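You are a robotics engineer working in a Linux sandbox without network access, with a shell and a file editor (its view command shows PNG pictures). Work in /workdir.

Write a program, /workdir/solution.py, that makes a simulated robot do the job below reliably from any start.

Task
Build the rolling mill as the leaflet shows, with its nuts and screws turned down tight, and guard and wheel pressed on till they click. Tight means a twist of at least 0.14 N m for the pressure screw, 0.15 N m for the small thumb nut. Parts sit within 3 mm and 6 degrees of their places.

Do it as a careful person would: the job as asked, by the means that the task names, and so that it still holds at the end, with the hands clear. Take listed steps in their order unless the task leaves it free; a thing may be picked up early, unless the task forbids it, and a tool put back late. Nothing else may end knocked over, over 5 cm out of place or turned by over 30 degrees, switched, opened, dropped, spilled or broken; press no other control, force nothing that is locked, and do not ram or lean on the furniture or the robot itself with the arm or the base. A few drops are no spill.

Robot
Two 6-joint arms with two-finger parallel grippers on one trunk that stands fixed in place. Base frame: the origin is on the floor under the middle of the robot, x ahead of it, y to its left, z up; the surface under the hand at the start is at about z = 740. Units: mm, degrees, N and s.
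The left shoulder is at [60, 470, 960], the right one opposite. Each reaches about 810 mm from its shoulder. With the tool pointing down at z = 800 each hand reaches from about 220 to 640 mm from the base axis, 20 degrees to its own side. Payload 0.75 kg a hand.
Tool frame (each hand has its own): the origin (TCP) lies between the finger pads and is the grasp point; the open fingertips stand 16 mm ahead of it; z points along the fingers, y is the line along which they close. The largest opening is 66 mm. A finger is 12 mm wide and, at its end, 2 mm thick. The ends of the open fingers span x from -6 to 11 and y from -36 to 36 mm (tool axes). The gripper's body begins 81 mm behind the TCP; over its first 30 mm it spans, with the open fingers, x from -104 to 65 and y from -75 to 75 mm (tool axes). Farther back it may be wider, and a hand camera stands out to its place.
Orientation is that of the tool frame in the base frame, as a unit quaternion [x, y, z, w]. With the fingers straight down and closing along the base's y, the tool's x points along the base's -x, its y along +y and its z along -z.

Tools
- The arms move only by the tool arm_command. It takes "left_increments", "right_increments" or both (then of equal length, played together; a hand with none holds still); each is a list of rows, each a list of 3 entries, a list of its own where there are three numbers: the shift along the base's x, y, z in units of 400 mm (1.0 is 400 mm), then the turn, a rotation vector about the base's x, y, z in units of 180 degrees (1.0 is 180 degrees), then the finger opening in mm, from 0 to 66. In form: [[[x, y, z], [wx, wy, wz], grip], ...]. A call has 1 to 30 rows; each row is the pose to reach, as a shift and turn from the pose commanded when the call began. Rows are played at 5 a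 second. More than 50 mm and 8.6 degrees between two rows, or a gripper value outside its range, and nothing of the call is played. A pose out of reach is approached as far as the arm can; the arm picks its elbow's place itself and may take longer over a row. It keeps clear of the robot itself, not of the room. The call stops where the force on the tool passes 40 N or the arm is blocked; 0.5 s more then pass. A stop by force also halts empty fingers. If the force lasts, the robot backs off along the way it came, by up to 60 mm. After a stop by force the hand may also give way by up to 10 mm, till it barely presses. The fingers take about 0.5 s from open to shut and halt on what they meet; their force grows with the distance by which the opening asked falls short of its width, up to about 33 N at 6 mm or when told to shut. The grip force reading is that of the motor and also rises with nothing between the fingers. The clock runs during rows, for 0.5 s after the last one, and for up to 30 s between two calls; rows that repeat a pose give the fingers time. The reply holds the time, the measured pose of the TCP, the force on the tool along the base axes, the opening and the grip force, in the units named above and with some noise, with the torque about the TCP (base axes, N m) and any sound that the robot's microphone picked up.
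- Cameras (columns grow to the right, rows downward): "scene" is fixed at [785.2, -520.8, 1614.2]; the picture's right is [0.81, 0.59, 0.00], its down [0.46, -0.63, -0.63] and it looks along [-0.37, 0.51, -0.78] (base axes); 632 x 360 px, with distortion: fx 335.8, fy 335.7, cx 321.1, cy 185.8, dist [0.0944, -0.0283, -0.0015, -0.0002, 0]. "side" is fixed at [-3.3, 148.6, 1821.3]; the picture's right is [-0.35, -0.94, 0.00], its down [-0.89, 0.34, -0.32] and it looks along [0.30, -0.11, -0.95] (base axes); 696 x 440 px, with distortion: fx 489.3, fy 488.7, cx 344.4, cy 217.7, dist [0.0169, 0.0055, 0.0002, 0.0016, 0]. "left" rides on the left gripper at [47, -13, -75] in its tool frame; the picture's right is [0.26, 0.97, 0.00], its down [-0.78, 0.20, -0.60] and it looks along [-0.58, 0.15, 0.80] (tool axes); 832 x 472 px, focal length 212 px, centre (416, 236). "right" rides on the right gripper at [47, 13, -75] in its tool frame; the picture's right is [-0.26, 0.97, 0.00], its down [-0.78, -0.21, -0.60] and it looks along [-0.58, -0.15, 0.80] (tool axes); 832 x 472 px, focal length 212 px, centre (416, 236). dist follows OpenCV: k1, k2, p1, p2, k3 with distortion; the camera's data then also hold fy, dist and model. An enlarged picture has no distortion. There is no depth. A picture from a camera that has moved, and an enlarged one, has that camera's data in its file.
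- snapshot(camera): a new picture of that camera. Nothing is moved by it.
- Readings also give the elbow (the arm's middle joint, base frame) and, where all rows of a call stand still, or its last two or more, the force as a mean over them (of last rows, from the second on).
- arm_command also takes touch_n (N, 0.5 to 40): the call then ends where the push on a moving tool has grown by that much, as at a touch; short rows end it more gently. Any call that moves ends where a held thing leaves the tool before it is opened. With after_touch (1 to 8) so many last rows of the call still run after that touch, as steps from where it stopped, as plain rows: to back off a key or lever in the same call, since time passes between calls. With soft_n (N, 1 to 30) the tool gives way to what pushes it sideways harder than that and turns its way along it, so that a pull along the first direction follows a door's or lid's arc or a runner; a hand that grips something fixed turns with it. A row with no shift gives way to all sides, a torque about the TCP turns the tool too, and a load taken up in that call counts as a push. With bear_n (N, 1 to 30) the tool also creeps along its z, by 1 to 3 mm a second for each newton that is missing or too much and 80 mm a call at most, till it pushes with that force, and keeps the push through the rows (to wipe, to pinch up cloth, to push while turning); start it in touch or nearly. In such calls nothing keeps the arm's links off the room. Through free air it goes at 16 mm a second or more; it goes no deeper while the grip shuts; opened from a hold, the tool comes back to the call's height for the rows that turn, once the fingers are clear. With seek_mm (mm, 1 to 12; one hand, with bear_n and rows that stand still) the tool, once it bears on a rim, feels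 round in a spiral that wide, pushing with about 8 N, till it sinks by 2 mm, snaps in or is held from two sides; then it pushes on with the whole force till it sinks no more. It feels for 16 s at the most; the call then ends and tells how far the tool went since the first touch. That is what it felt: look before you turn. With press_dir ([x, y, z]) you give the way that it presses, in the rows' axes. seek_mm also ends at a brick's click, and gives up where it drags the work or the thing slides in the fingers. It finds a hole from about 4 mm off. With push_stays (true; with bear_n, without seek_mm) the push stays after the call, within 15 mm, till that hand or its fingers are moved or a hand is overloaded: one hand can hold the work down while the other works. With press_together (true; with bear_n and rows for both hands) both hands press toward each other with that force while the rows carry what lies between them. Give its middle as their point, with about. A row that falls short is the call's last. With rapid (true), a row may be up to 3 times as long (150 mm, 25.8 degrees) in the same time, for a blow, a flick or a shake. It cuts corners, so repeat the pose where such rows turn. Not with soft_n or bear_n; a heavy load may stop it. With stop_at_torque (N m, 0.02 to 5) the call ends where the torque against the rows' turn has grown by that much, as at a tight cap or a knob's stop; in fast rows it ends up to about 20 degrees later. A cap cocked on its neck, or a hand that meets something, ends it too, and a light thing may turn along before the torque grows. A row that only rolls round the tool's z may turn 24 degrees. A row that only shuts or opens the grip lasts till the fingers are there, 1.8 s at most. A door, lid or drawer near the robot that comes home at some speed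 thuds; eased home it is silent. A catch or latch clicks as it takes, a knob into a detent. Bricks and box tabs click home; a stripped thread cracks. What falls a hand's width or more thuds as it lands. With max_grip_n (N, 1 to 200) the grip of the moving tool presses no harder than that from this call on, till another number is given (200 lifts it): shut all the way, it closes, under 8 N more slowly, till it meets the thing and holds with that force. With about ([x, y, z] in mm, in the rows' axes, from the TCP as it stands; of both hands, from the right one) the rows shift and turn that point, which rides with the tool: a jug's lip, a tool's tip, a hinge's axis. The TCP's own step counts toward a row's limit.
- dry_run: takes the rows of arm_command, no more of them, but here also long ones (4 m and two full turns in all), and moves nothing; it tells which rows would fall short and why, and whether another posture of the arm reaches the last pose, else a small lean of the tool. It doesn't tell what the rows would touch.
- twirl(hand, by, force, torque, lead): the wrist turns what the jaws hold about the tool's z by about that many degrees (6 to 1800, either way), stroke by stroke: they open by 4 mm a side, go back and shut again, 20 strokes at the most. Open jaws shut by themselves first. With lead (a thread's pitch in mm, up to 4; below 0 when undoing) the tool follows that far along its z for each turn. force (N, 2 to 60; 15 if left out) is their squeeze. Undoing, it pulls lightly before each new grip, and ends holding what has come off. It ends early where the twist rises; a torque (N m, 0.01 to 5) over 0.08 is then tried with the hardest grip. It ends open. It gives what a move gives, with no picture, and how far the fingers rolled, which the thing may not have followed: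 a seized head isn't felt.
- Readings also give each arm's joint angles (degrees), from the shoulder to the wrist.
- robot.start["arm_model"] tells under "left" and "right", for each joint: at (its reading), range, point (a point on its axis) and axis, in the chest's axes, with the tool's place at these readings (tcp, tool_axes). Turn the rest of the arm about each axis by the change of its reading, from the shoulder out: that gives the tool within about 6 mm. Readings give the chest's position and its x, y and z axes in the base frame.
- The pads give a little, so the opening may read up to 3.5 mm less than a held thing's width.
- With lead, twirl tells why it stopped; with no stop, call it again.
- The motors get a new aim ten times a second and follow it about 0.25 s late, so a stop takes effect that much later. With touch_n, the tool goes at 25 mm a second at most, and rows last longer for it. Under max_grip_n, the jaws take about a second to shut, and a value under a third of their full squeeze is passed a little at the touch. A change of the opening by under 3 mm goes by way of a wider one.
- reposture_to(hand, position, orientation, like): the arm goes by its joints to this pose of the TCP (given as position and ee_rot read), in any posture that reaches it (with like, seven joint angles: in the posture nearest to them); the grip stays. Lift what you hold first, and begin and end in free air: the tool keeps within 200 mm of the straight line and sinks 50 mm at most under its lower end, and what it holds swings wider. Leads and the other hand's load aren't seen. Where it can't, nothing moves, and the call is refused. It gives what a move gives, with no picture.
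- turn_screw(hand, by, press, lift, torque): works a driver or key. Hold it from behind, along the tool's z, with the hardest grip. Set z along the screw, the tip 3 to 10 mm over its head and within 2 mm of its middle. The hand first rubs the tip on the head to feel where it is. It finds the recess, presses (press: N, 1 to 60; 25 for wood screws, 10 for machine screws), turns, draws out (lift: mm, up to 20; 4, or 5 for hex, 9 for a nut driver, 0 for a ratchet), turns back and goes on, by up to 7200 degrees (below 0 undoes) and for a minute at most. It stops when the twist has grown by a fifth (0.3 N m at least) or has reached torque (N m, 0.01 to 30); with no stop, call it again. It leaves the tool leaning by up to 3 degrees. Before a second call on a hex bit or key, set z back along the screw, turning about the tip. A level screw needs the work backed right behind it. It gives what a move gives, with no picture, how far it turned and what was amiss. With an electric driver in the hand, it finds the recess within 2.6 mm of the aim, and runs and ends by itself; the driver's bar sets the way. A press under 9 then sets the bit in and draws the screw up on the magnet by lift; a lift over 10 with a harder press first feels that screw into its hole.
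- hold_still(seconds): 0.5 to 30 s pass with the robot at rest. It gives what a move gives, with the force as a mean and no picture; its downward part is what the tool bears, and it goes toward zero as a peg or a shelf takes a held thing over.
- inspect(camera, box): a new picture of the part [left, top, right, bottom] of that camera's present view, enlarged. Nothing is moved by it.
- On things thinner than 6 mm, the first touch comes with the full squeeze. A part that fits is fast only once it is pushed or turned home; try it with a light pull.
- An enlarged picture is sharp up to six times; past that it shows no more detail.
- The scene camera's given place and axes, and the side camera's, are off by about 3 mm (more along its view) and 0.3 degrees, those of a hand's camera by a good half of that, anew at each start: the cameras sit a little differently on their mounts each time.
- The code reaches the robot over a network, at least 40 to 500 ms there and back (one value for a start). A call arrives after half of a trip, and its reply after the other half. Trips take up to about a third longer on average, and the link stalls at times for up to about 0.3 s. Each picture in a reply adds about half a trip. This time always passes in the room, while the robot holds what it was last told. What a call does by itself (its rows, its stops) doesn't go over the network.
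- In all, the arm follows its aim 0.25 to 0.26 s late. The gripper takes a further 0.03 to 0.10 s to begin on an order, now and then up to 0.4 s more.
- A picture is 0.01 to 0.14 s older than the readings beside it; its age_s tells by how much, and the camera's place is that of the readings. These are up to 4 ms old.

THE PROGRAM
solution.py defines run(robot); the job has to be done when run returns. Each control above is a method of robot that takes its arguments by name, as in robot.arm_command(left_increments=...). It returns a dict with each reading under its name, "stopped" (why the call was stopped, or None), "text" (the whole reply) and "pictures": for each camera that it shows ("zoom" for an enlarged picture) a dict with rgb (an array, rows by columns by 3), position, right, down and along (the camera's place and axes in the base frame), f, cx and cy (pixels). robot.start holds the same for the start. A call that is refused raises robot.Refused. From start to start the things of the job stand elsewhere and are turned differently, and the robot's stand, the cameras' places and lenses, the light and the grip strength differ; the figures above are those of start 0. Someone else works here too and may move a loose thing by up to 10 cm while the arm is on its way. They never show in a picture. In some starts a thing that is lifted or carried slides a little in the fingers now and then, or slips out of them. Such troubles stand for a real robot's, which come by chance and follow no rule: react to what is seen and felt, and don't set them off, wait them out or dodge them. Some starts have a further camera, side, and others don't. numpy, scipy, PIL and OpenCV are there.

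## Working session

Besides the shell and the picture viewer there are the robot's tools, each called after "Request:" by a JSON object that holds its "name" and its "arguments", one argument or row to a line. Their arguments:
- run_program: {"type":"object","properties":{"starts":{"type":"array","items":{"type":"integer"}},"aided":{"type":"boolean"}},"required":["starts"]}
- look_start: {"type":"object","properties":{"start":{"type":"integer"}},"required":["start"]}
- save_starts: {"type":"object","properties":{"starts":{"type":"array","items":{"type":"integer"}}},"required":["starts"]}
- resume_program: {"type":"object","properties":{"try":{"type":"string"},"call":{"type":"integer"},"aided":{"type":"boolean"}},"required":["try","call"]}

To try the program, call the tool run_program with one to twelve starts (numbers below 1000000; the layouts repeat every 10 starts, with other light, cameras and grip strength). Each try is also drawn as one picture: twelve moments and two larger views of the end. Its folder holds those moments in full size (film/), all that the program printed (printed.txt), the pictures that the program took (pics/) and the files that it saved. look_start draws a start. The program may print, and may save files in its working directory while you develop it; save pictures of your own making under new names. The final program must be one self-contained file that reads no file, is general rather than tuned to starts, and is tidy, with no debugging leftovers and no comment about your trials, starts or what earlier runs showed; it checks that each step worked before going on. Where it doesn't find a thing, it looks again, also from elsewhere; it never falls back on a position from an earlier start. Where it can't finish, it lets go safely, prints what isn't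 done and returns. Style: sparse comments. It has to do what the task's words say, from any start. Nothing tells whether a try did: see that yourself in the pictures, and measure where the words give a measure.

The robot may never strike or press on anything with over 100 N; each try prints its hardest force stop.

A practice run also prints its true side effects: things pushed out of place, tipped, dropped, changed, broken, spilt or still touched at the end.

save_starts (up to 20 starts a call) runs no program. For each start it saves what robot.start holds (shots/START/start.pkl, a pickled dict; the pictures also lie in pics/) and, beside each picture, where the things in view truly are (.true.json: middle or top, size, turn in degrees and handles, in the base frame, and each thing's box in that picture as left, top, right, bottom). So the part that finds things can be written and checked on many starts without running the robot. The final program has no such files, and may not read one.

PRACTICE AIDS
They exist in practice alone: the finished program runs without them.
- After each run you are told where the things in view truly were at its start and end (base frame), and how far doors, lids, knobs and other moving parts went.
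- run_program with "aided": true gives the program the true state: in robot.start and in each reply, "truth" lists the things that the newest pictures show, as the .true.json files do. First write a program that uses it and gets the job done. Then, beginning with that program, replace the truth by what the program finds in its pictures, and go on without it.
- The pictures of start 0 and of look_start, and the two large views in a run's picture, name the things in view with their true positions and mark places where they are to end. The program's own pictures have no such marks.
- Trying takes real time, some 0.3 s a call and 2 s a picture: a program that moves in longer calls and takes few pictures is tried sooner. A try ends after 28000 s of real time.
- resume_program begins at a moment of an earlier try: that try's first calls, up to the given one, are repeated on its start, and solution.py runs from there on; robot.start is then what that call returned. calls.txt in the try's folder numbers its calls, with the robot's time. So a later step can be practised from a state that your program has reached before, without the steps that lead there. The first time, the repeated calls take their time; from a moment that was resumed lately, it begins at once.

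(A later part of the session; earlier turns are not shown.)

```bash
cd /workdir && cat src/14_kinds.py src/50_plan.py src/90_run.py mains/m7.py src/dev.py
```

```text
# ---------------------------------------------------------------- kinds of parts

class Kind:
    """rests: (attitude, the yaw within which it looks different); twins: turns that change nothing."""

    def __init__(self, name, count, shape, colour, rests, twins, pinches, balance=None, steady=4):
        self.name, self.count, self.shape, self.colour = name, count, shape, colour
        self.rests, self.steady, self.twins, self.pinches = rests, steady, np.array(twins), pinches
        self.balance = shape.centre if balance is None else np.array(balance)
        self.heavy = 'roller' in name
        self.clearest = 0.65 if self.heavy or name == 'wheel' else 0.85

    def attitudes(self, leaning=False):
        if leaning:
            leans = [turn(axis, 24) for axis in (X, Y, -X, -Y)]
            return np.concatenate([turn(Z, np.arange(0, 360, 15)) @ lean @ rest
                                   for rest, yaw in self.rests for lean in leans[:max(yaw // 90, 1)]])
        return np.concatenate([turn(Z, np.arange(0, yaw, 12)) @ rest for rest, yaw in self.rests])

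    def grasps(self):
        """Tool poses in the part's axes, their widths, how poor a hold each gives, and if it hides the part's foot."""
        pad, found = grid(5.5, (0, 0), (-9, 15.5), 1.8), []
        for axis, width, centres in self.pinches:
            across = np.roll(axis, 1)
            start = np.eye(4)
            start[:3, :3] = np.c_[np.cross(axis, across), axis, across]
            skin = [pad + (0, side * (width / 2 - 0.7), 0) for side in SIGNS]
            for centre, slant in itertools.product(centres, range(0, 360, 10)):
                poses = shift(centre) @ turn(axis, slant) @ start @ shift(np.outer(np.arange(-62, 4, 2.0), Z))
                touch = np.logical_and(*(self.shape.distance(apply(poses, side)) < 0 for side in skin))
                for k in touch.any(1).argmax() + np.array([2, 3, 4, 6, 9]):
                    if k >= len(poses) or touch[k].sum() < 10:
                        continue
                    lever = norm(np.cross(apply(poses[k], pad[touch[k]].mean(0)) - self.balance, axis))
                    shallow = max(pad[touch[k], 2].min() - 7, 0)
                    cost = 30 / touch[k].sum() + lever * self.shape.radius / 1200 + (shallow / 3) ** 2
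                    found += [(tool, width, cost, self.hides_foot(tool)) for tool in poses[k] @ HALF_TURNS @ shift(-PAD)
                              if self.shape.distance(apply(tool, hand_points(width + 3))).min() > 0.3]
        return [np.array(column) for column in zip(*found)]

    def hides_foot(self, tool):
        if self not in TALL:
            return False
        foot = self.shape.points[self.shape.points[:, 2] < 1]
        return np.any([self.shape.hides(foot, eye) for eye in apply(tool, EYES)], 0).mean() > 0.85


def about(point, T):
    return shift(point) @ T @ shift(-np.array(point))


UPRIGHT, UPENDED, ON_SIDE, ON_END = np.eye(4), turn(X, 180), turn(Y, 90), turn(X, 90)
HALF_TURNS = turn(Z, [0, 180])
SPINS = np.arange(0, 360, 15)

HALF = Kind('half bearing', 4, bearing_shape(16, [16]), 'copper',
            [(UPRIGHT, 180), (UPENDED, 180), (ON_SIDE, 360), (ON_END, 360)], HALF_TURNS,
            [(X, 25, [(0, 0, 4.5), (0, 13, 8)]), (Y, 42, [(0, 0, 8)]), (Z, 16, [(0, 13, 8)])])
DOUBLE = Kind('double bearing', 2, bearing_shape(33.2, [0, 33.2]), 'brass',
              [(UPRIGHT, 180), (ON_SIDE, 180), (ON_END, 180)],
              [*HALF_TURNS, *about((0, 0, 16.6), UPENDED @ HALF_TURNS)],
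              [(X, 25, [(0, 0, 16.6), (0, 13, 24), (0, -13, 24)]), (Y, 42, [(0, 0, 16.6)]),
               (Z, 33.2, [(0, 13, 16.6)])])
LONG, SHORT = (Kind(name + ' roller', 1, shape, 'grey', [(UPRIGHT, 360)], turn(X, SPINS),
                    [(Y, 32, [(-7, 0, 0)])], (-7, 0, 0))
               for name, shape in (('long', roller_shape(73, stub=True)), ('short', roller_shape(60))))
FEED = Kind('feed table', 2, feed_shape(), 'grey',
            [(UPRIGHT, 180), (UPENDED, 180), (turn(Y, 74.9), 360), (turn(X, 59.1), 360)], HALF_TURNS,
            [(X, 43.8, [(0, y, 60.5) for y in (0, 18, 34)]), (X, 13.9, [(0, 0, 35)]), (Y, 13.9, [(0, 0, 35)])],
            (0, 0, 50), steady=2)
GUARD = Kind('guard', 1, guard_shape(), 'brass',
             [(UPRIGHT, 360), (ON_SIDE, 360), (turn(Y, -90), 360), (ON_END, 360), (turn(X, -90), 360)], [UPRIGHT],
             [(Y, 49, [(0, 0, z) for z in (90, 75, 50)]), (X, 20.4, [(0, y, z) for y in (22, -22) for z in (92, 70)])])
YOKE = Kind('yoke', 2, yoke_shape(), 'grey', [(UPRIGHT, 180), (ON_END, 360), (turn(X, 175), 180), (ON_SIDE, 360)],
            HALF_TURNS, [(X, 20, [(0, y, 7) for y in (0, 18, 34)]), (Z, 14, [(0, y, 7) for y in (22, 36)])], steady=2)
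NUT = Kind('nut', 4, nut_shape(), 'brass', [(UPRIGHT, 1), (UPENDED, 1), (ON_END, 360), (turn(X, 52), 360)],
           turn(Z, SPINS), [(Y, 22.3, [(0, 0, 10)])], (0, 0, 9), steady=3)
SCREW = Kind('pressure screw', 2, screw_shape(), 'grey', [(UPRIGHT, 1), (UPENDED, 1), (turn(X, 76.8), 360)],
             turn(Z, SPINS), [(Y, 29.4, [(0, 0, 53.6)])], (0, 0, 45), steady=3)
WHEEL = Kind('wheel', 1, wheel_shape(), 'red', [(UPRIGHT, 360), (ON_SIDE, 1), (turn(Y, -90), 1)],
             turn(X, SPINS), [(X, 12.2, [(0, 0, 30)])], (0, 0, 0), steady=0)
TALL, SNAPPING = (FEED, GUARD, SCREW), (GUARD, WHEEL)
# Turns after which a part looks nearly, but not quite, the same, and which of its axes they reverse.
LOOKALIKES = {HALF: (about((0, 0, 8), UPENDED), 2), YOKE: (about((0, 0, 7), UPENDED), 2),
              NUT: (about((0, 0, 10), UPENDED), 2), GUARD: (HALF_TURNS[1], 0), WHEEL: (HALF_TURNS[1], 0)}
KINDS = LONG, SHORT, FEED, GUARD, WHEEL, YOKE, SCREW, DOUBLE, HALF, NUT


# ---------------------------------------------------------------- planning

class Seat:
    """A part's place on the frame. It goes in along way: over travel, the last entry of it guided.

    It may be let go early by so much; a thread stops it that far short.
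    """

    def __init__(self, kind, pose, travel, entry, early=0, thread=0, way=-Z):
        self.kind, self.pose, self.way = kind, pose, way
        self.travel, self.entry, self.early, self.thread = travel, entry, early, thread

    def short(self, distance):
        return shift(-self.way * distance) @ self.pose


CHEEKS = 45.5, -45.5
STEPS = [[Seat(HALF, shift(x, 0, 44), 70, 70, early=18) for x in CHEEKS],
         [Seat(LONG, shift(0, 0, 60), 71, 14)],
         [Seat(DOUBLE, shift(x, 0, 60), 54, 54, early=12) for x in CHEEKS],
         [Seat(SHORT, shift(0, 0, 93.2), 38, 14)],
         [Seat(HALF, shift(x, 0, 109.2) @ UPENDED, 21, 21, early=12) for x in CHEEKS],
         [Seat(FEED, shift(0, 58 * side, 16), 20, 20) for side in SIGNS],
         [Seat(GUARD, shift(-70.6, 0, 16), 96, 10)],
         [Seat(YOKE, shift(x, 0, 114), 27, 27, early=8) for x in CHEEKS],
         [Seat(NUT, shift(x, 34 * side, 128), 13, 13, thread=6.5) for x in CHEEKS for side in SIGNS],
         [Seat(SCREW, shift(x, 0, 109.2), 22.3, 22.3, thread=8) for x in CHEEKS],
         [Seat(WHEEL, shift(83, 0, 60), 15, 15, way=-X)]]
SEATS = sum(STEPS, [])

# Tool poses in the wheel's axes with the edges of the fingertips, that far apart, on the hub's face.
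HUB_GAP = 16.5
HUB_PUSHES = np.concatenate([shift(7.5, 0, 0) @ turn(X, np.arange(-60, 61, 15)) @ turn(Y, slant) @ DOWN
                             @ turn(Z, spin) @ shift(-edge, 0, -16)
                             for slant in (45, 55, 65) for spin, edge in ((0, 10), (180, -2.5))])

# Where a nut or screw stands between the pads while it is turned, in the tool's axes.
AXLE = np.array([3.0, 0, 11])
TRANSFER = 7.0
# How much wider than the part the jaws open, the margin that they then keep sideways and below, and the cost.
LEEWAYS = (12, 4, 2, 0.0), (8, 2, 1.3, 1.5), (5, 1, 0.9, 4.0), (4, 0, -2.5, 12.0)


def wind_grips(kind):
    """Tool poses in the axes of a nut or screw for turning it."""
    return shift(kind.pinches[0][2][0]) @ DOWN @ turn(Z, SPINS) @ shift(-AXLE)


def crowding(terrain, tools, width, leeways):
    """The cost of what stands round each tool pose, and how far the jaws may open there."""
    cost, opening, left = np.full(len(tools), np.inf), np.zeros(len(tools)), np.arange(len(tools))
    left = left[terrain.room(tools, BODY_POINTS, 4 * leeways[-1][1] + 1) > leeways[-1][2] + 3]
    tight = 2.0 * (terrain.room(tools[left], BODY_POINTS, 12) < 10)
    for spare, margin, below, price in leeways[::-1]:
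        gap = min(width + spare, OPEN)
        fits = terrain.room(tools[left], finger_skin(gap), margin) > below
        left, tight = left[fits], tight[fits]
        cost[left], opening[left] = price + tight, gap
    return cost, opening


class Holds:
    """For each grasp of a part at some pose: what it costs an arm, and the best of its twin tool poses.

    With a load, its own grasp is the only one, and may use up the reserves that planning keeps.
    Askew, the hand comes turned by that much, and the part follows as the jaws shut.
    """

    def __init__(self, arm, kind, pose, terrain, back=40 * Z, early=0, every=1, near=None, load=None, askew=0):
        grasps, widths = (column[::every] for column in kind.grasps[:2])
        if load:
            grasps, widths = inv(load.hold)[None], np.array([load.width])
        tools = pose @ kind.twins[:, None] @ grasps
        cost = np.where(tools[..., 2, 2] < (0.1 if load else -0.1), np.maximum(tools[..., 2, 2] + 0.6, 0) * 6, np.inf)
        for T in arm.mishaps:
            cost += 3 * (alike(tools, T) & (norm(tools[..., :2, 3] - T[:2, 3], axis=-1) < 50))
        if askew:
            tools = placed(turn(Z, askew) @ tools, apply(tools, PAD)) @ shift(-PAD)
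            cost += np.where(abs(tools[..., 2, 1]) < 0.25, 3 + abs(askew) / 5, np.inf)
            widths = np.minimum(widths + 20, OPEN - 5)
        if near is not None:
            cost[~alike(tools, near)] = np.inf
        for offset in (0 * back, back):
            able = cost < np.inf
            cost[able] += arm.strain(shift(offset) @ tools[able], 0 if load else 4, kind.heavy) / 2
        if len(cost) > 8 and not load:
            cost[cost > np.sort(cost, 0)[7]] = np.inf
        if askew:
            able = np.nonzero(cost < np.inf)
            fingers = (inv(pose) @ tools[able] @ shift(np.outer(side * (widths[able[1]] + 5) / 2, Y)) for side in SIGNS)
            near, far = (kind.shape.distance(apply(T, FINGER_POINTS[:150] * (1, side, 1))).min(1)
                         for side, T in zip(SIGNS, fingers))
            tools[able] = tools[able] @ shift(np.outer((far - near) / 2, Y))
            cost[able] += np.where(near + far > 4, 0, np.inf)
        room, opening, short = np.full(cost.shape, np.inf), np.zeros(cost.shape), np.zeros(cost.shape)
        for width, distance in itertools.product(np.unique(widths), np.linspace(0, early, early // 3 + 1)):
            able = np.nonzero((cost < np.inf) & (widths == width) & (room > distance / 4))
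            price, gap = crowding(terrain, shift(unit(back) * distance) @ tools[able], width, LEEWAYS[:3 + bool(load)])
            better = price + distance / 4 < room[able]
            at = tuple(index[better] for index in able)
            room[at], opening[at], short[at] = price[better] + distance / 4, gap[better], distance
        best = np.argmin(cost + room, 0), np.arange(len(grasps))
        self.twin, self.askew = kind.twins[best[0]], askew
        self.cost, self.tool, self.opening, self.early = (cost + room)[best], tools[best], opening[best], short[best]


def pickings(arm, kind, pose, terrain, **options):
    """The holds to pick a part up with: square on, unless those are poor."""
    holds = [Holds(arm, kind, pose, terrain, **options)]
    if holds[0].cost.min() > 7 and norm(pose[:3, 3] - arm.shoulder) < 860:
        holds += [Holds(arm, kind, pose, terrain, askew=askew, **options) for askew in (12, -12, 21, -21, 30, -30, 40, -40)]
    return min(holds, key=lambda holds: holds.cost.min())


class Planner:
    def __init__(self, scene):
        self.scene = scene

    def at_seat(self, arm, seat, terrain, frame=None, every=1, load=None):
        frame = self.scene.frame if frame is None else frame
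        back = -frame[:3, :3] @ seat.way * (seat.travel - seat.thread + 20)
        holds = Holds(arm, seat.kind, frame @ seat.short(seat.thread), terrain, back, seat.early, every, load=load)
        if not load:
            holds.cost += 4 * seat.kind.grasps[3][::every] + 5 * bool(seat.thread) * (1 + holds.tool[:, 2, 2])
        return holds

    def free_spots(self, radius, terrain, keep_clear, depth):
        """Places on level ground with room for that radius, spread over what the arms reach."""
        points = CELLS[::3, ::3].reshape(-1, 2)
        floors = self.scene.floor(points[:, None] + circle((0, 0, 0), Z, radius + 4, 8)[:, :2])
        room = np.array([terrain.height(points, radius + margin) < floors[:, 0] + height
                         for margin, height in ((4, 1), (10, 1), (25, 20), (45, 50), (75, 90))])
        able = (room[0] & (np.ptp(floors, axis=1) == 0) & (abs(points[:, 1]) < 500)
                & (sample(self.scene.inland, points) > radius + 20))
        if keep_clear is not None:
            able &= KDTree(keep_clear[:, :2]).query(points)[0] > radius + 25
            able &= Delaunay(keep_clear[keep_clear[:, 2] < TABLE + 1, :2]).find_simplex(points) < 0
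        reach = np.transpose([norm(points - arm.shoulder[:2], axis=1) for arm in self.scene.arms])
        base = np.where(able, abs(reach - 450).min(1) / 100 - 2 * room.sum(0) + (floors[:, 0] > TABLE), np.inf)
        spots = []
        for wish in ((520, 520), (470, 630), (630, 470), (545, 620), (620, 545), (440, 1100), (1100, 440)) * depth:
            cost = base + (np.maximum(reach - wish, 0) ** 2).sum(1) / 900
            if cost.min() < np.inf:
                spots.append(np.r_[points[cost.argmin()], floors[cost.argmin(), 0]])
                base[norm(points - spots[-1][:2], axis=1) < 28] = np.inf
        return spots

    def stops(self, kind, terrain, keep_clear=None, depth=1, rests=None):
        """Poses in which a part can be set down on its way."""
        shape, stops = kind.shape, []
        for rest, yaws in rests or kind.rests[:kind.steady]:
            corners = apply(resting(shape, rest, (0, 0), 0), shape.corners)
            foot = corners[corners[:, 2] < (40 if keep_clear is None else np.inf), :2]
            stops += [resting(shape, turn(Z, yaw) @ rest, spot, spot[2])
                      for spot in self.free_spots(int(norm(foot, axis=1).max()), terrain, keep_clear, depth)
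                      for yaw in range(0, yaws, 30)]
        return [T for T in stops if terrain.room(T, shape.points[::5], 4) > -1]

    def route(self, part, seat, keep_clear=None, frame=None):
        """The cost of taking a part to its seat, the arm for the first leg, and where that leg ends.

        With some points to keep clear, the first leg ends on the table and away from them.
        """
        kind, arms, terrain = part.kind, self.scene.arms, self.scene.terrain([part])
        pose, poor = self.scene.bedded(part), kind.grasps[2]
        site = (terrain, None) if frame is None else (Terrain(self.scene.backdrop, []), frame)
        routes = [(np.inf, None, None)]
        if keep_clear is None:
            routes += [(np.min(pickings(arm, kind, pose, terrain).cost + poor + self.at_seat(arm, seat, *site).cost),
                        arm, seat) for arm in arms]
        every = len(poor) // 350 * 2 + 1
        for depth, enough in ((1, TRANSFER + 4), (4, 4 * TRANSFER + 4)):
            if min(routes, key=first)[0] < enough:
                break
            start = np.array([pickings(arm, kind, pose, terrain, every=every).cost + poor[::every] for arm in arms])
            end = np.array([self.at_seat(arm, seat, *site, every).cost + poor[::every] for arm in arms])
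            stops = self.stops(kind, terrain, keep_clear, depth) if start.min() < np.inf else []
            if stops:
                halts = np.array([[Holds(arm, kind, T, terrain, every=every).cost for arm in arms] for T in stops])
                to_go = (halts + end).min((1, 2)) + TRANSFER
                onward = (halts + to_go[:, None, None]).min(0) + poor[::every]
                to_go = np.minimum(to_go, (halts + onward).min((1, 2)) + TRANSFER)
                totals = (halts + start).min(2) + np.minimum(to_go, np.inf if keep_clear is None else 50)[:, None]
                stop, arm = np.unravel_index(totals.argmin(), totals.shape)
                routes.append((totals.min(), arms[arm], stops[stop]))
        return min(routes, key=first)


def run(robot):
    fitter, left = Fitter(robot), list(SEATS)
    try:
        fitter.persist(fitter.get_bearings)
        with contextlib.suppress(Trouble):
            fitter.persist(fitter.bring_frame_near)
        while left:
            fitter.persist(fitter.fit, left[0])
            del left[0]
        print('The rolling mill is built.')
    except Trouble as trouble:
        print(f'Stopped: {trouble}. Not done:', ', '.join(seat.kind.name for seat in left))
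    with contextlib.suppress(Trouble):
        fitter.leave()


def run(robot):
    f=Fitter(Counting(robot)); sc=f.scene
    def go():
        f.persist(f.get_bearings); log('missing',[k.name for k in sc.missing()],[(p.kind.name[:5],p.middle.round().tolist(),round(float(p.quality),2),round(float(min(p.lead,999)))) for p in sc.parts])
        save_state(f,'surveyed')
        try: f.persist(f.bring_frame_near)
        except Trouble as t: log('FAILED haul',t)
        save_state(f,'hauled'); fails=0
        for i,seat in enumerate(SEATS):
            try: f.persist(f.fit,seat); log('DONE',i,seat.kind.name,max(a.reply['clock'] for a in sc.arms))
            except Trouble as t:
                log('FAILED',i,seat.kind.name,t); print('FAILED',i,t); fails+=1; save_state(f,f'failed{i}')
                if fails>1 or i<6: break
                f.recover()
        f.leave(); print('END',len(f.fitted),fails)
    guarded(go)
import pickle, time
np.set_printoptions(linewidth=200, suppress=True, precision=2)
_LOG, TRACE, _F = [], [], []
def log(*a):
    if not _LOG: _LOG.append(open('log.txt', 'w'))
    print(*[f'{x:.2f}' if isinstance(x, (float, np.floating)) else re.sub(r'\s+', ' ', str(x)) for x in a], file=_LOG[0], flush=True)
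def trace(arm, what, n):
    TRACE.append((arm.name, arm.reply['clock'], n, arm.q.copy(), arm.aim.copy(), arm.want.copy(), arm.slack.copy(), arm.force, arm.gap))
    if 'out of reach' in arm.reply['text']: log('SHORT', arm.name, arm.reply['clock'], arm.reply['text'].split('out of reach')[1][:200])
    for line in arm.reply['text'].split('\n'):
        if re.search('^heard', line, re.I): log('SOUND', arm.reply['clock'], line[:200])
    if arm.reply['stopped']: log('STOP', arm.name, arm.reply['clock'], arm.reply['stopped'], arm.force)
def keep(name, thing):
    pickle.dump(thing, open(name + '.pkl', 'wb'))

_SHOWN = [0]
def show(view, things, others=()):
    im = ((view.rgb[:, :, ::-1] / 255.) ** .75 * 255).astype('u1').copy()
    for (sh, T), colour in zip(things, ((0, 255, 0), (255, 0, 255), (0, 255, 255)) * 9):
        for x, y in view.edges(sh, T, [o for o in others if o[1] is not T])[1]: cv2.circle(im, (int(x * 16), int(y * 16)), 13, colour, -1, cv2.LINE_AA, 4)
    _SHOWN[0] += 1; cv2.imwrite(f'o{_SHOWN[0]:03d}.jpg', im, [1, 88]); log(f'    [o{_SHOWN[0]:03d}]')

def save_state(f, name):
    sc = f.scene
    keep(name, dict(arms=[{k: v for k, v in a.__dict__.items() if k not in ('robot', 'reply')} for a in sc.arms], frames=sc.frames, sightings=sc.sightings,
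                    parts=[(KINDS.index(p.kind), p.pose, p.quality, p.seat, p.spread) for p in sc.parts], leads=[p.lead for p in sc.parts], boards=[(BOARDS.index(s), T) for s, T in sc.boards],
                    ncalls=getattr(f.robot, 'ncalls', 0), backdrop=sc.backdrop, inland=sc.inland, busy=sc.busy and sc.arms.index(sc.busy), decoys=sc.decoys,
                    fitted=[(SEATS.index(s), sc.parts.index(p)) for s, p in f.fitted.items() if p in sc.parts]))
    log('SAVED', name, 'clock', max(a.reply['clock'] for a in sc.arms), 'call', getattr(f.robot, 'ncalls', None))
def load_state(robot, path):
    import types
    s = pickle.load(open(path, 'rb')); real = robot.start; robot.ncalls = s.get('ncalls', 0)
    f = Fitter(types.SimpleNamespace(start=pickle.load(open('/workdir/shots/0/start.pkl', 'rb')))); sc = f.scene; f.robot = sc.robot = robot
    for a, d in zip(sc.arms, s['arms']):
        a.__dict__.update(d); a.robot = robot; a.adrift = True
        if real and 'clock' in real: a.reply = real
    sc.frames, sc.sightings, sc.backdrop, sc.inland = s['frames'], s['sightings'], s['backdrop'], s['inland']
    sc.boards = [(BOARDS[k], T) for k, T in s['boards']]; sc.busy = None if s['busy'] is None else sc.arms[s['busy']]
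    sc.decoys = s.get('decoys', [])
    for k, T, q, seat, spread in s['parts']:
        p = Part(KINDS[k], T, q, types.SimpleNamespace(pose=shift(400, 0, 1050))); p.seat, p.spread = seat, spread; p.quality = 2 if seat is not None else q; sc.parts.append(p)
    for p, lead in zip(sc.parts, s.get('leads', [])): p.lead = lead
    f.fitted = {SEATS[i]: sc.parts[j] for i, j in s.get('fitted', [])}
    return f
class Counting:
    """counts the calls, so that a saved state names the call to resume from"""
    def __init__(self, robot): self._r, self.ncalls, self.start, self.Refused = robot, 0, robot.start, robot.Refused
    def __getattr__(self, name):
        def call(**k):
            self.ncalls += 1
            return getattr(self._r, name)(**k)
        return call
def guarded(fn):
    import traceback
    try: fn()
    except Exception:
        log('EXC', ' | '.join(l.strip() for l in traceback.format_exc().splitlines()[-7:] if '^^' not in l and '~~' not in l)); print(traceback.format_exc()[-200:])
    keep('trace', TRACE)
    for f in _F: save_state(f, 'end')
```

```bash
cd /workdir && cat tools/P tools/T tools/R; ls runs | tail -8; W=230 tools/P 39 43 745 870
```

```text
#!/bin/bash
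# P RUN START from to : lines of a log
sed -n "$3,$4p" /workdir/runs/$(printf %03d $1)_start$2/log.txt | grep -v "^ *rec\|^note${G:+\\|$G}" | sed 's/np.float64//g; s/array//g; s/  */ /g; s/\[ /[/g; s/ \]/]/g' | awk '/^ *\[o/ {printf "%s",$0; next} {print substr($0,1,'${W:-150}')}'
#!/bin/bash
# T RUN START : troubles only, with line numbers
grep -n "^TROUBLE\|^STOP\|^FAILED\|^UNSEAT\|^DONE\|^EXC\|^SHORT\|^lost\|^haul\|^SOUND" /workdir/runs/$(printf %03d $1)_start$2/log.txt | sed 's/; the commanded pose is now the measured one//; s/stopped in //; s/(\(left\|right\) hand)//; s/np.float64//g; s/array//g' | grep -v "torque grew" | awk -F'[: ]' '{ if ($2=="DONE") printf "<%s:%s@%d> ",$1,$3,$NF; else print substr($0,1,'${W:-130}') }'; echo
#!/bin/bash
# R STATEPATH 'python statements using f, sc' : builds a resume program
cat > /workdir/mains/r.py <<EOT


def run(robot):
    f=load_state(Counting(robot),'/workdir/runs/$1.pkl'); sc=f.scene
    def go():
$(echo "$2" | sed 's/^/        /')
    guarded(go)
EOT
cd /workdir; python3 build.py mains/r.py; python3 -c "
import pickle; print('resume call',pickle.load(open('/workdir/runs/$1.pkl','rb'))['ncalls'])"
038_start42
038_start44
038_start45
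038_start46
039_start43
039_start47
039_start48
039_start52
 creep [0.01 0.34 -0.14 -0.62 -0.56 -4.05] [19.8 -27.5 -4.7]
 creep [-0.05 0.2 0.03 -0.41 -0.02 -3.11] [19.4 -25.7 -5.5]
 creep [-0.12 0.06 -0.38 0.53 0.14 -1.56] [18.6 -26. -5.3]
 engage feed table (0, 0) in 7.94 of 9 [-0.12 1.06] [-2.7 3.3 1.8]
 engage feed table (0, 0) in 7.94 of 9 [-0.12 1.06] [-2.7 3.3 1.8]
 held feed table 0.73 0.74 [-0.08 0.02 -0.02 0.03 0.04 -0.05] 43.70
 [o129] in feed table early 0.00 short 0.75 [-0.21 -0.17 -0.37 1.16 -0.89 0.78] [1.6 -2.4 2.9] False
 frame 0.65 0.12 [-1.29 -0.94 -0.25 -2.63 0.95 -0.26]
 [o130] [o131] [o132]gauge feed table [0.76 0.76 0.76 0.54 0.52 0.44 0.34] 0.67 [0.09 -0.48 -0.04 -0.08 -0.36 1.26] ray 12.98
DONE 9 feed table 1019.10
route guard 3.97 right seat 984.50
 examine guard 0.91 [0.91 1. 0. 1.] [-0.12 0.01 -0.42 4.62 -2.62 -5.93]
 righted guard 144.77 60.00
 [o133]pick right guard [783.75 -373.85 789.06] cost 1.19 1.80 0.79 tilt 49.91 open 61.00 49.00 askew 0 lead 204.77
 creep [0.15 -0.27 0.13 -0.18 1.15 1.66] [-20.3 -3.9 3.9]
 creep [-0.17 -0.23 0.22 -0.59 0.4 0.73] [-22.3 -3.6 2.6]
 creep [-0.23 -0.23 0.29 0.09 -0.15 0.99] [-22.8 -3.2 3.1]
 creep [-0.2 -0.12 0.16 -0.04 -1.39 -0.65] [-22.9 -3.4 3.4]
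 creep [0.04 -0.22 -0.14 0.36 -1.61 0.33] [-24.4 -4. 4.2]
 creep [0.58 0.25 -0.28 0.47 -0.06 0.06] [-24.5 -3.2 3.9]
 gap 48.40 [-18.4 -4.6 4.5]
 righted guard 157.48 60.00
 held guard 0.90 0.80 [-0.06 -2.67 0.29 3.55 0.82 5.32] 48.40
 [o134] righted guard 161.42 60.00
 held guard 0.89 0.81 [0.01 -0.03 0.05 0. -0.02 -0.02] 48.40
 [o135] frame 0.84 0.12 [-0.52 -1.53 -0.17 -0.98 1.14 1.5]
 [o136] [o137] creep [-0.26 0.01 0.31 0.72 -1.29 -0.66] [1.3 -0.4 3.5]
 creep [0.32 0.09 0.06 -0.16 -0.14 1.] [2.1 0.8 4.]
 creep [0.31 0.2 0.02 -0.26 0.22 0.21] [2.5 1.5 4.3]
 creep [-0.1 0.35 -0.43 -0.39 0.34 0.63] [2.5 0.2 3.6]
 creep [0.26 -0.21 -0.23 0.24 0.39 0.08] [1.9 1.4 4.7]
 creep [-0.09 0.13 -0.08 -0.41 0.15 -0.74] [-3.8 -2. 1.5]
 creep [-0.21 0.2 -0.05 -0.29 -0.08 0.86] [1.4 0.7 4.7]
 creep [-0.02 -0.23 0.21 -0.18 -0.59 -0.3] [0.2 -1.3 3.1]
 creep [0.07 -0.27 -0.09 1.01 -0.05 -0.07] [1.1 -0.8 4.]
 creep [0.22 -0.28 -0.01 0.88 0.47 0.16] [2.8 0.1 4.7]
 creep [-0.06 0.12 -0.19 0.16 0.06 -0.65] [2.8 0.6 3.7]
 creep [-0.06 0.17 -0.09 -0.53 0.33 -0.13] [2.6 0.5 4.6]
 creep [-0.07 0.3 0.06 -1.37 -0.13 -0.42] [0.2 -0.3 4.5]
 creep [-0.04 0.38 0.08 -0.5 0.3 0.68] [1.1 0.8 3.7]
 creep [-0.22 -0.27 0.34 1.16 -0.62 0.12] [2.7 0.7 4.2]
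 creep [-0.14 -0.3 0.24 0.8 -0.4 0.45] [2.2 0.1 4.2]
 creep [-0.02 -0.28 0.23 0.44 0.07 0.58] [1.8 1.3 5.6]
 creep [0.14 0.1 0.03 -1.2 0.1 0.4] [2.3 1.5 4.4]
 creep [-0.02 0.35 0.04 -1.32 0.09 -1.3] [0.1 -0.9 3.8]
 creep [-0.03 -0.21 -0.29 1.15 0.01 -0.53] [2.3 -0.1 4.8]
 creep [-0.19 -0.08 -0.22 0.13 -0.27 -1.24] [3. 2.1 4.]
 engage guard (0, 0) in 9.22 of 9 [-0.93 0.38] [-0.5 -0.1 6.8]
 engage guard (0, 0) in 9.22 of 9 [-0.93 0.38] [-0.5 -0.1 6.8]
 righted guard 135.13 60.00
 held guard 0.95 0.81 [-0.21 -0.5 0. 0.27 0.05 -0.42] 48.40
 [o138]SOUND 1077.20 heard: snap
 in guard early 0.00 short -0.97 [-0.19 0.15 -0.26 0.83 -1.73 -0.93] [-2.5 0. -2.8] True
SOUND 1079.20 heard: pop
UNSEAT guard
TROUBLE the guard is not in its place
route guard 1.82 right seat 1085.10
 examine guard 0.72 0 [-0.61 -1.27 -0.52 -2.32 1.48 1.67]
 righted guard 112.00 0.00
 [o139] spot grey [329.54 -198.27 750.] None
 spot dark [329.32 -182.91 750.] None
pick right guard [385.29 -70.97 808.17] cost 0.46 0.89 0.46 tilt 39.16 open 61.00 49.00 askew 0 lead 112.00
 creep [-0.1 -0.38 -0.02 0.54 -0.47 0.72] [-10.2 -7.6 3.4]
 creep [-0.05 -0.28 -0.06 0.59 -0.57 0.92] [-9.2 -8.9 5.1]
 creep [-0.1 -0.36 -0.07 -0.15 -0.38 0.42] [-9.4 -6.7 4.2]
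 creep [-0.01 -0.28 -0.03 0.27 -0.28 -0.49] [-9. -7. 4.]
 creep [-0.18 -0.05 0.23 0.62 -0.04 0.46] [-9.5 -8.2 4.3]
SOUND 1104.10 heard: snap
 gap 48.70 [-11.6 -7.2 3.3]
SOUND 1107.70 heard: pop
 righted guard 104.04 60.00
 held guard 0.91 0.77 [-0.22 0.07 -0.12 -1.43 0.35 -0.67] 48.40
 [o140] frame 0.81 0.18 [0.54 -0.31 0.13 -2.31 2.81 -0.85]
 [o141] [o142] creep [-0.25 -0.07 -0.3 1.4 -1.75 -0.44] [1.5 -0.1 5.2]
 creep [0.24 0.33 -0.26 0.16 0.88 0.4] [0.7 0.5 4.5]
 creep [-0.08 0.13 -0.21 0.08 -0.78 0.42] [1.5 0.5 4.4]
 creep [0.09 0.08 0.04 -0.19 -0.41 0.31] [2.1 0.4 5.3]
 creep [0.05 0.11 -0.03 -0.53 0.05 0.78] [2.7 0.1 4.4]
 creep [0.05 -0.03 -0.07 0.4 0.27 0.65] [1.6 -0.5 4.1]
 creep [0.05 0.11 0.08 -1.35 -0.56 0.32] [1.8 1.1 3.9]
 creep [-0.16 0.28 0.07 -1.05 -0.29 -0.65] [0. -0.6 3.6]
 creep [0.2 -0.39 -0.34 0.7 0.78 0.52] [2.9 1.7 4.5]
 creep [0.29 -0.31 -0.22 0.24 0.97 0.3] [1.5 0. 5.]
 creep [-0.26 -0.05 -0.09 -0.56 -0.47 -1.33] [-3. -3. 2.2]
 creep [-0.19 0.18 0.08 -1.1 -0.11 -1.66] [-3.9 -3.1 4.4]
 creep [-0.13 0.12 0.05 -0.24 0.38 0.01] [-2.3 -1.9 3.3]
 creep [0.1 -0.44 0.29 0.96 0.94 0.83] [1.8 1.1 4.6]
 creep [0.18 -0.55 0.43 0.98 0.93 0.31] [1.8 1.9 3.4]
 creep [0.04 -0.1 -0.09 0.19 0.1 0.47] [1.2 1.6 4.4]
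 creep [0.01 0.07 -0.02 -0.14 0.26 0.03] [2.7 0.4 5.]
 creep [-0.02 0.05 0.06 -0.17 0.01 -0.1] [1.9 0.4 4.7]
 creep [0.04 0.05 -0.11 -0.08 0.1 0.09] [1.8 1.2 3.7]
 creep [-0.02 0.1 0.01 -0.29 -0.08 0.64] [1.4 0.2 4.]
 creep [-0.12 0.19 0.05 -0.52 -0.39 -0.1] [0.8 -0.6 3.9]
SOUND 1133.80 heard: snap
 engage guard (0, 0) in 8.25 of 9 [-2.53 0.89] [0.7 -0.6 7.7]
 engage guard (0, 0) in 8.25 of 9 [-2.53 0.89] [0.7 -0.6 7.7]
 righted guard 84.36 60.00
 held guard 0.91 0.80 [0.23 -0.75 -0.04 -0.13 -0.03 -0.03] 48.70
 [o143] in guard early 0.00 short 1.68 [0.15 -0.09 -0.2 2.38 -1.31 1.68] [1.5 1. -1.7] True
DONE 10 guard 1140.70
route yoke 1.04 right seat 1140.70
 examine yoke 0.69 [0.73 0.9 0. 1.] [0.1 0.2 -0.2 2.23 -2.55 -3.72]
 righted yoke 2.50 33.60
 [o144] examine nut 0.83 [0.84 0.97 0. 1.] [-1.06 -0.2 -0.94 -2.68 -0.2 3.58]
 righted nut 45.04 37.09
 [o145]
```

```bash
cd /workdir && cat src/12_models.py | sed -n 1,180p
```

```text
def frame_shape():
    """x runs along the rollers toward the wheel; the origin is on the table between the cheeks."""
    s = Shape()
    s.block((-85.3, 61.3), 73.3, (0, 16), edges=False)
    for side, z in itertools.product(SIGNS, (4.7, 13.3)):
        s.rod(X, (-85.3, 61.3), 2.7, (0, side * 72.8, z), rims=())
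        s.rod(Y, (-73.3, 73.3), 2.7, (side * 72.8 - 12, 0, z), rims=())
    for a in SIGNS:
        cheek = (a * 37.6, a * 53.4)
        s.block(cheek, 16, (16, 44))
        for b in SIGNS:
            s.block(cheek, (b * 16, b * 46), (16, 112.1))
            s.block(cheek, (b * 16, b * 46), (112.1, 114), inset=1.85)
            s.rod(Z, (114, 140), 3, (a * 45.5, b * 34, 0), rims=())
            s.block(13.8, (a * 58 + b * 7.5, a * 58 + b * 13.8), (16, 36))
            s.block((b * 7.5, b * 13.8), (a * 50.5, a * 65.5), (16, 36))
    s.block((-77.4, -63.5), 19.1, (16, 26))
    return s.finish(2.0)


def bearing_shape(height, grooves):
    s = Shape()
    for a in SIGNS:
        s.block(12.5, (a * 7.4, a * 15.5), (0, height))
        s.block(12.5, (a * 5.5, a * 7.4), (2.5 * (0 in grooves), height - 2.5), edges=False)
        for b in SIGNS:
            s.block((b * 8.6, b * 12.5), (a * 15.5, a * 21), (0, height))
        for z in grooves:
            s.ring((a * 12.5, 0, z), X, 7.4, count=10, arc=(180, 360) if z else (0, 180))
        if 0 not in grooves:
            s.line(np.array([(a * 12.5, -7.4, 0), (a * 12.5, 7.4, 0)]))
    s.block(12.5, 7.4, (7.3 * (0 in grooves), height - 7.3), edges=False)
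    return s.finish(0.8)


def roller_shape(end, stub=False):
    s = Shape()
    s.rod(X, (-29.5, 29.5), 16)
    s.rod(X, (-31, 31), 14.5)
    s.rod(X, (-61.3, -31), 7, rims=(False, True))
    s.rod(X, (31, end), 7)
    s.rod(X, (-73.1, -61.3), 17.3)
    if stub:
        s.rod(X, (end, 88), 5)
    return s.finish(1.5)


def feed_shape():
    s = Shape()
    s.block(6.95, 6.95, (0, 55.3))
    s.block(21.9, 40, (55.3, 60))
    for a in SIGNS:
        s.block((a * 19.3, a * 21.9), 40, (60, 65.8))
    return s.finish(1.2)


def guard_shape():
    s = Shape()
    s.block((-10.2, -7.2), 21.6, (0, 98))
    s.block(10.2, 24.5, (98, 101))
    for a in SIGNS:
        s.block(10.2, (a * 21.6, a * 24.5), (0, 98))
    return s.finish(1.5)


def yoke_shape():
    s = Shape()
    s.block(10, 46, (0, 14))
    s.rod(Z, (14, 17.5), 9)
    s.ring((0, 0, 17.5), Z, 5.2)
    for y, z in itertools.product((-34, 34), (0, 14)):
        s.ring((0, y, z), Z, 3.6, count=16)
    s.ring((0, 0, 0), Z, 4.3, count=16)
    return s.finish(1.0)


def nut_shape():
    s = Shape()
    s.rod(Z, (4.8, 15), 11.22)
    s.rod(Z, (0, 4.8), 7.2)
    for z in (0, 15):
        s.ring((0, 0, z), Z, 3.5, count=16)
    return s.finish(0.6)


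def screw_shape():
    s = Shape()
    s.rod(Z, (46.6, 60.6), 14.7)
    s.rod(Z, (0, 46.6), 3.75)
    s.ring((0, 0, 60.6), Z, 5.65)
    return s.finish(0.8)


def wheel_shape():
    s = Shape()
    s.rod(X, (-4, 4), 48)
    s.rod(X, (-10, 7.5), 12.1)
    for a in range(0, 360, 30):
        s.solids.append(np.concatenate([circle((x, 0, 0), X, radius, 2, (a, a + 30))
                                        for x in (-6, 6) for radius in (40, 46)]))
    for x, radius in ((-6.1, 46), (6.1, 46), (-6.1, 39), (6.1, 39), (-10, 6.85), (7.5, 6.85)):
        s.ring((x, 0, 0), X, radius, count=48 if radius > 10 else 24)
    return s.finish(1.5)


def roller_board_shape():
    s = Shape()
    s.block(135, 111, (0, 8.6))
    for x, y in itertools.product((35, 97.6), (58, -34)):
        s.block((x - 14, x + 14), (y - 4.5, y + 4.5), (8.6, 35), edges=False)
    return s.finish(4)


def wheel_board_shape():
    s = Shape()
    s.block(144, 124.4, (0, 8.6))
    boxes = [(-29.6, y, 13.8, 13.8, 26.5) for y in (92.2, 14.1)] + [(90, -25.7, 20.7, 7.9, 16.5)]
    boxes += [(90.4, y, 40, 4, 29.5) for y in (-81.6, -101.7)]
    boxes += [(x, y, 3.8, 11.6, 16.3) for x in (-52.7, -16.8) for y in (-51.8, -103.7)]
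    for x, y, dx, dy, top in boxes:
        s.block((x - dx, x + dx), (y - dy, y + dy), (8.6, top))
    for y in (100.2, 38.2):
        s.rod(Z, (8.6, 38), 10.9, (90.2, y, 0))
    for k in range(4):
        s.rod(Z, (8.6, 15), 2.6, (-119.7, 90.3 - 58 * k, 0))
    return s.finish(4)


# The middle of the pads, and the places round a hand's camera, in the tool's axes.
PAD = np.array([4.0, 0, 0])
EYES = np.array([(x, y, -75) for x in (37, 57) for y in (13, -13)])
# Sections through the +y finger of shut jaws: z, from x, to x, from y, to y.
FINGER = ((16, -3, 10.5, 0, 2.5), (0, -7, 12, 0, 8), (-40, -23, 21, 2, 27),
          (-55, -29, 28, 4, 29), (-78, -21, 21, 4, 29))
KNUCKLE = ((-45, -26, 25, 3, 28), (-50, -29, 28, 4, 29), (-58, -29, 28, 4, 29), (-63, -21, 22, 4, 29))


@functools.lru_cache
def finger_shape(gap):
    s = Shape()
    for side, sections in itertools.product(SIGNS, (FINGER[:3] + ((-78, -21, 21, 4, 29),), KNUCKLE)):
        s.solids.append(np.array([(x, side * (gap / 2 + y), z) for z, x0, x1, y0, y1 in sections
                                  for x in (x0 - 1, x1 + 1) for y in (y0 - 1, y1 + 1)]))
    return s.finish()


def grid(x, y, z, spacing):
    sides = [np.linspace(*span(s), int(np.ceil(np.ptp(span(s)) / spacing)) + 1) for s in (x, y, z)]
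    return np.stack(np.meshgrid(*sides), -1).reshape(-1, 3)


def finger_points():
    """Points on the skin of the +y finger when the jaws are shut."""
    points = []
    for z in (15.5, 12, 8, 4, 0, -5, -10, -16, -22, -30, -38, -46, -55, -65):
        x0, x1, y0, y1 = (np.interp(-z, [-row[0] for row in FINGER], [row[k] for row in FINGER])
                          for k in range(1, 5))
        slab = grid((x0, x1), (y0, y1), (z, z), 4.5 if z > -12 else 7)
        points.append(slab[np.isin(slab[:, 0], (x0, x1)) | np.isin(slab[:, 1], (y0, y1))])
    return np.concatenate(points)


FINGER_POINTS = finger_points()
BODY_POINTS = np.concatenate([
    grid(22, 77, (-72, -72), 11), grid((-104, -30), 25, (-81, -81), 11), grid((30, 62), 25, (-68, -68), 11),
    grid((-104, 65), 25, (-111, -111), 25), grid(35, 77, (-111, -111), 25), grid(45, 45, (-240, -150), 45)])


def finger_skin(gap):
    finger = FINGER_POINTS + (0, gap / 2, 0)
    return np.r_[finger, finger * (1, -1, 1)]


def hand_points(gap):
    return np.r_[finger_skin(gap), BODY_POINTS]


FRAME = frame_shape()
BOARDS = roller_board_shape(), wheel_board_shape()
```

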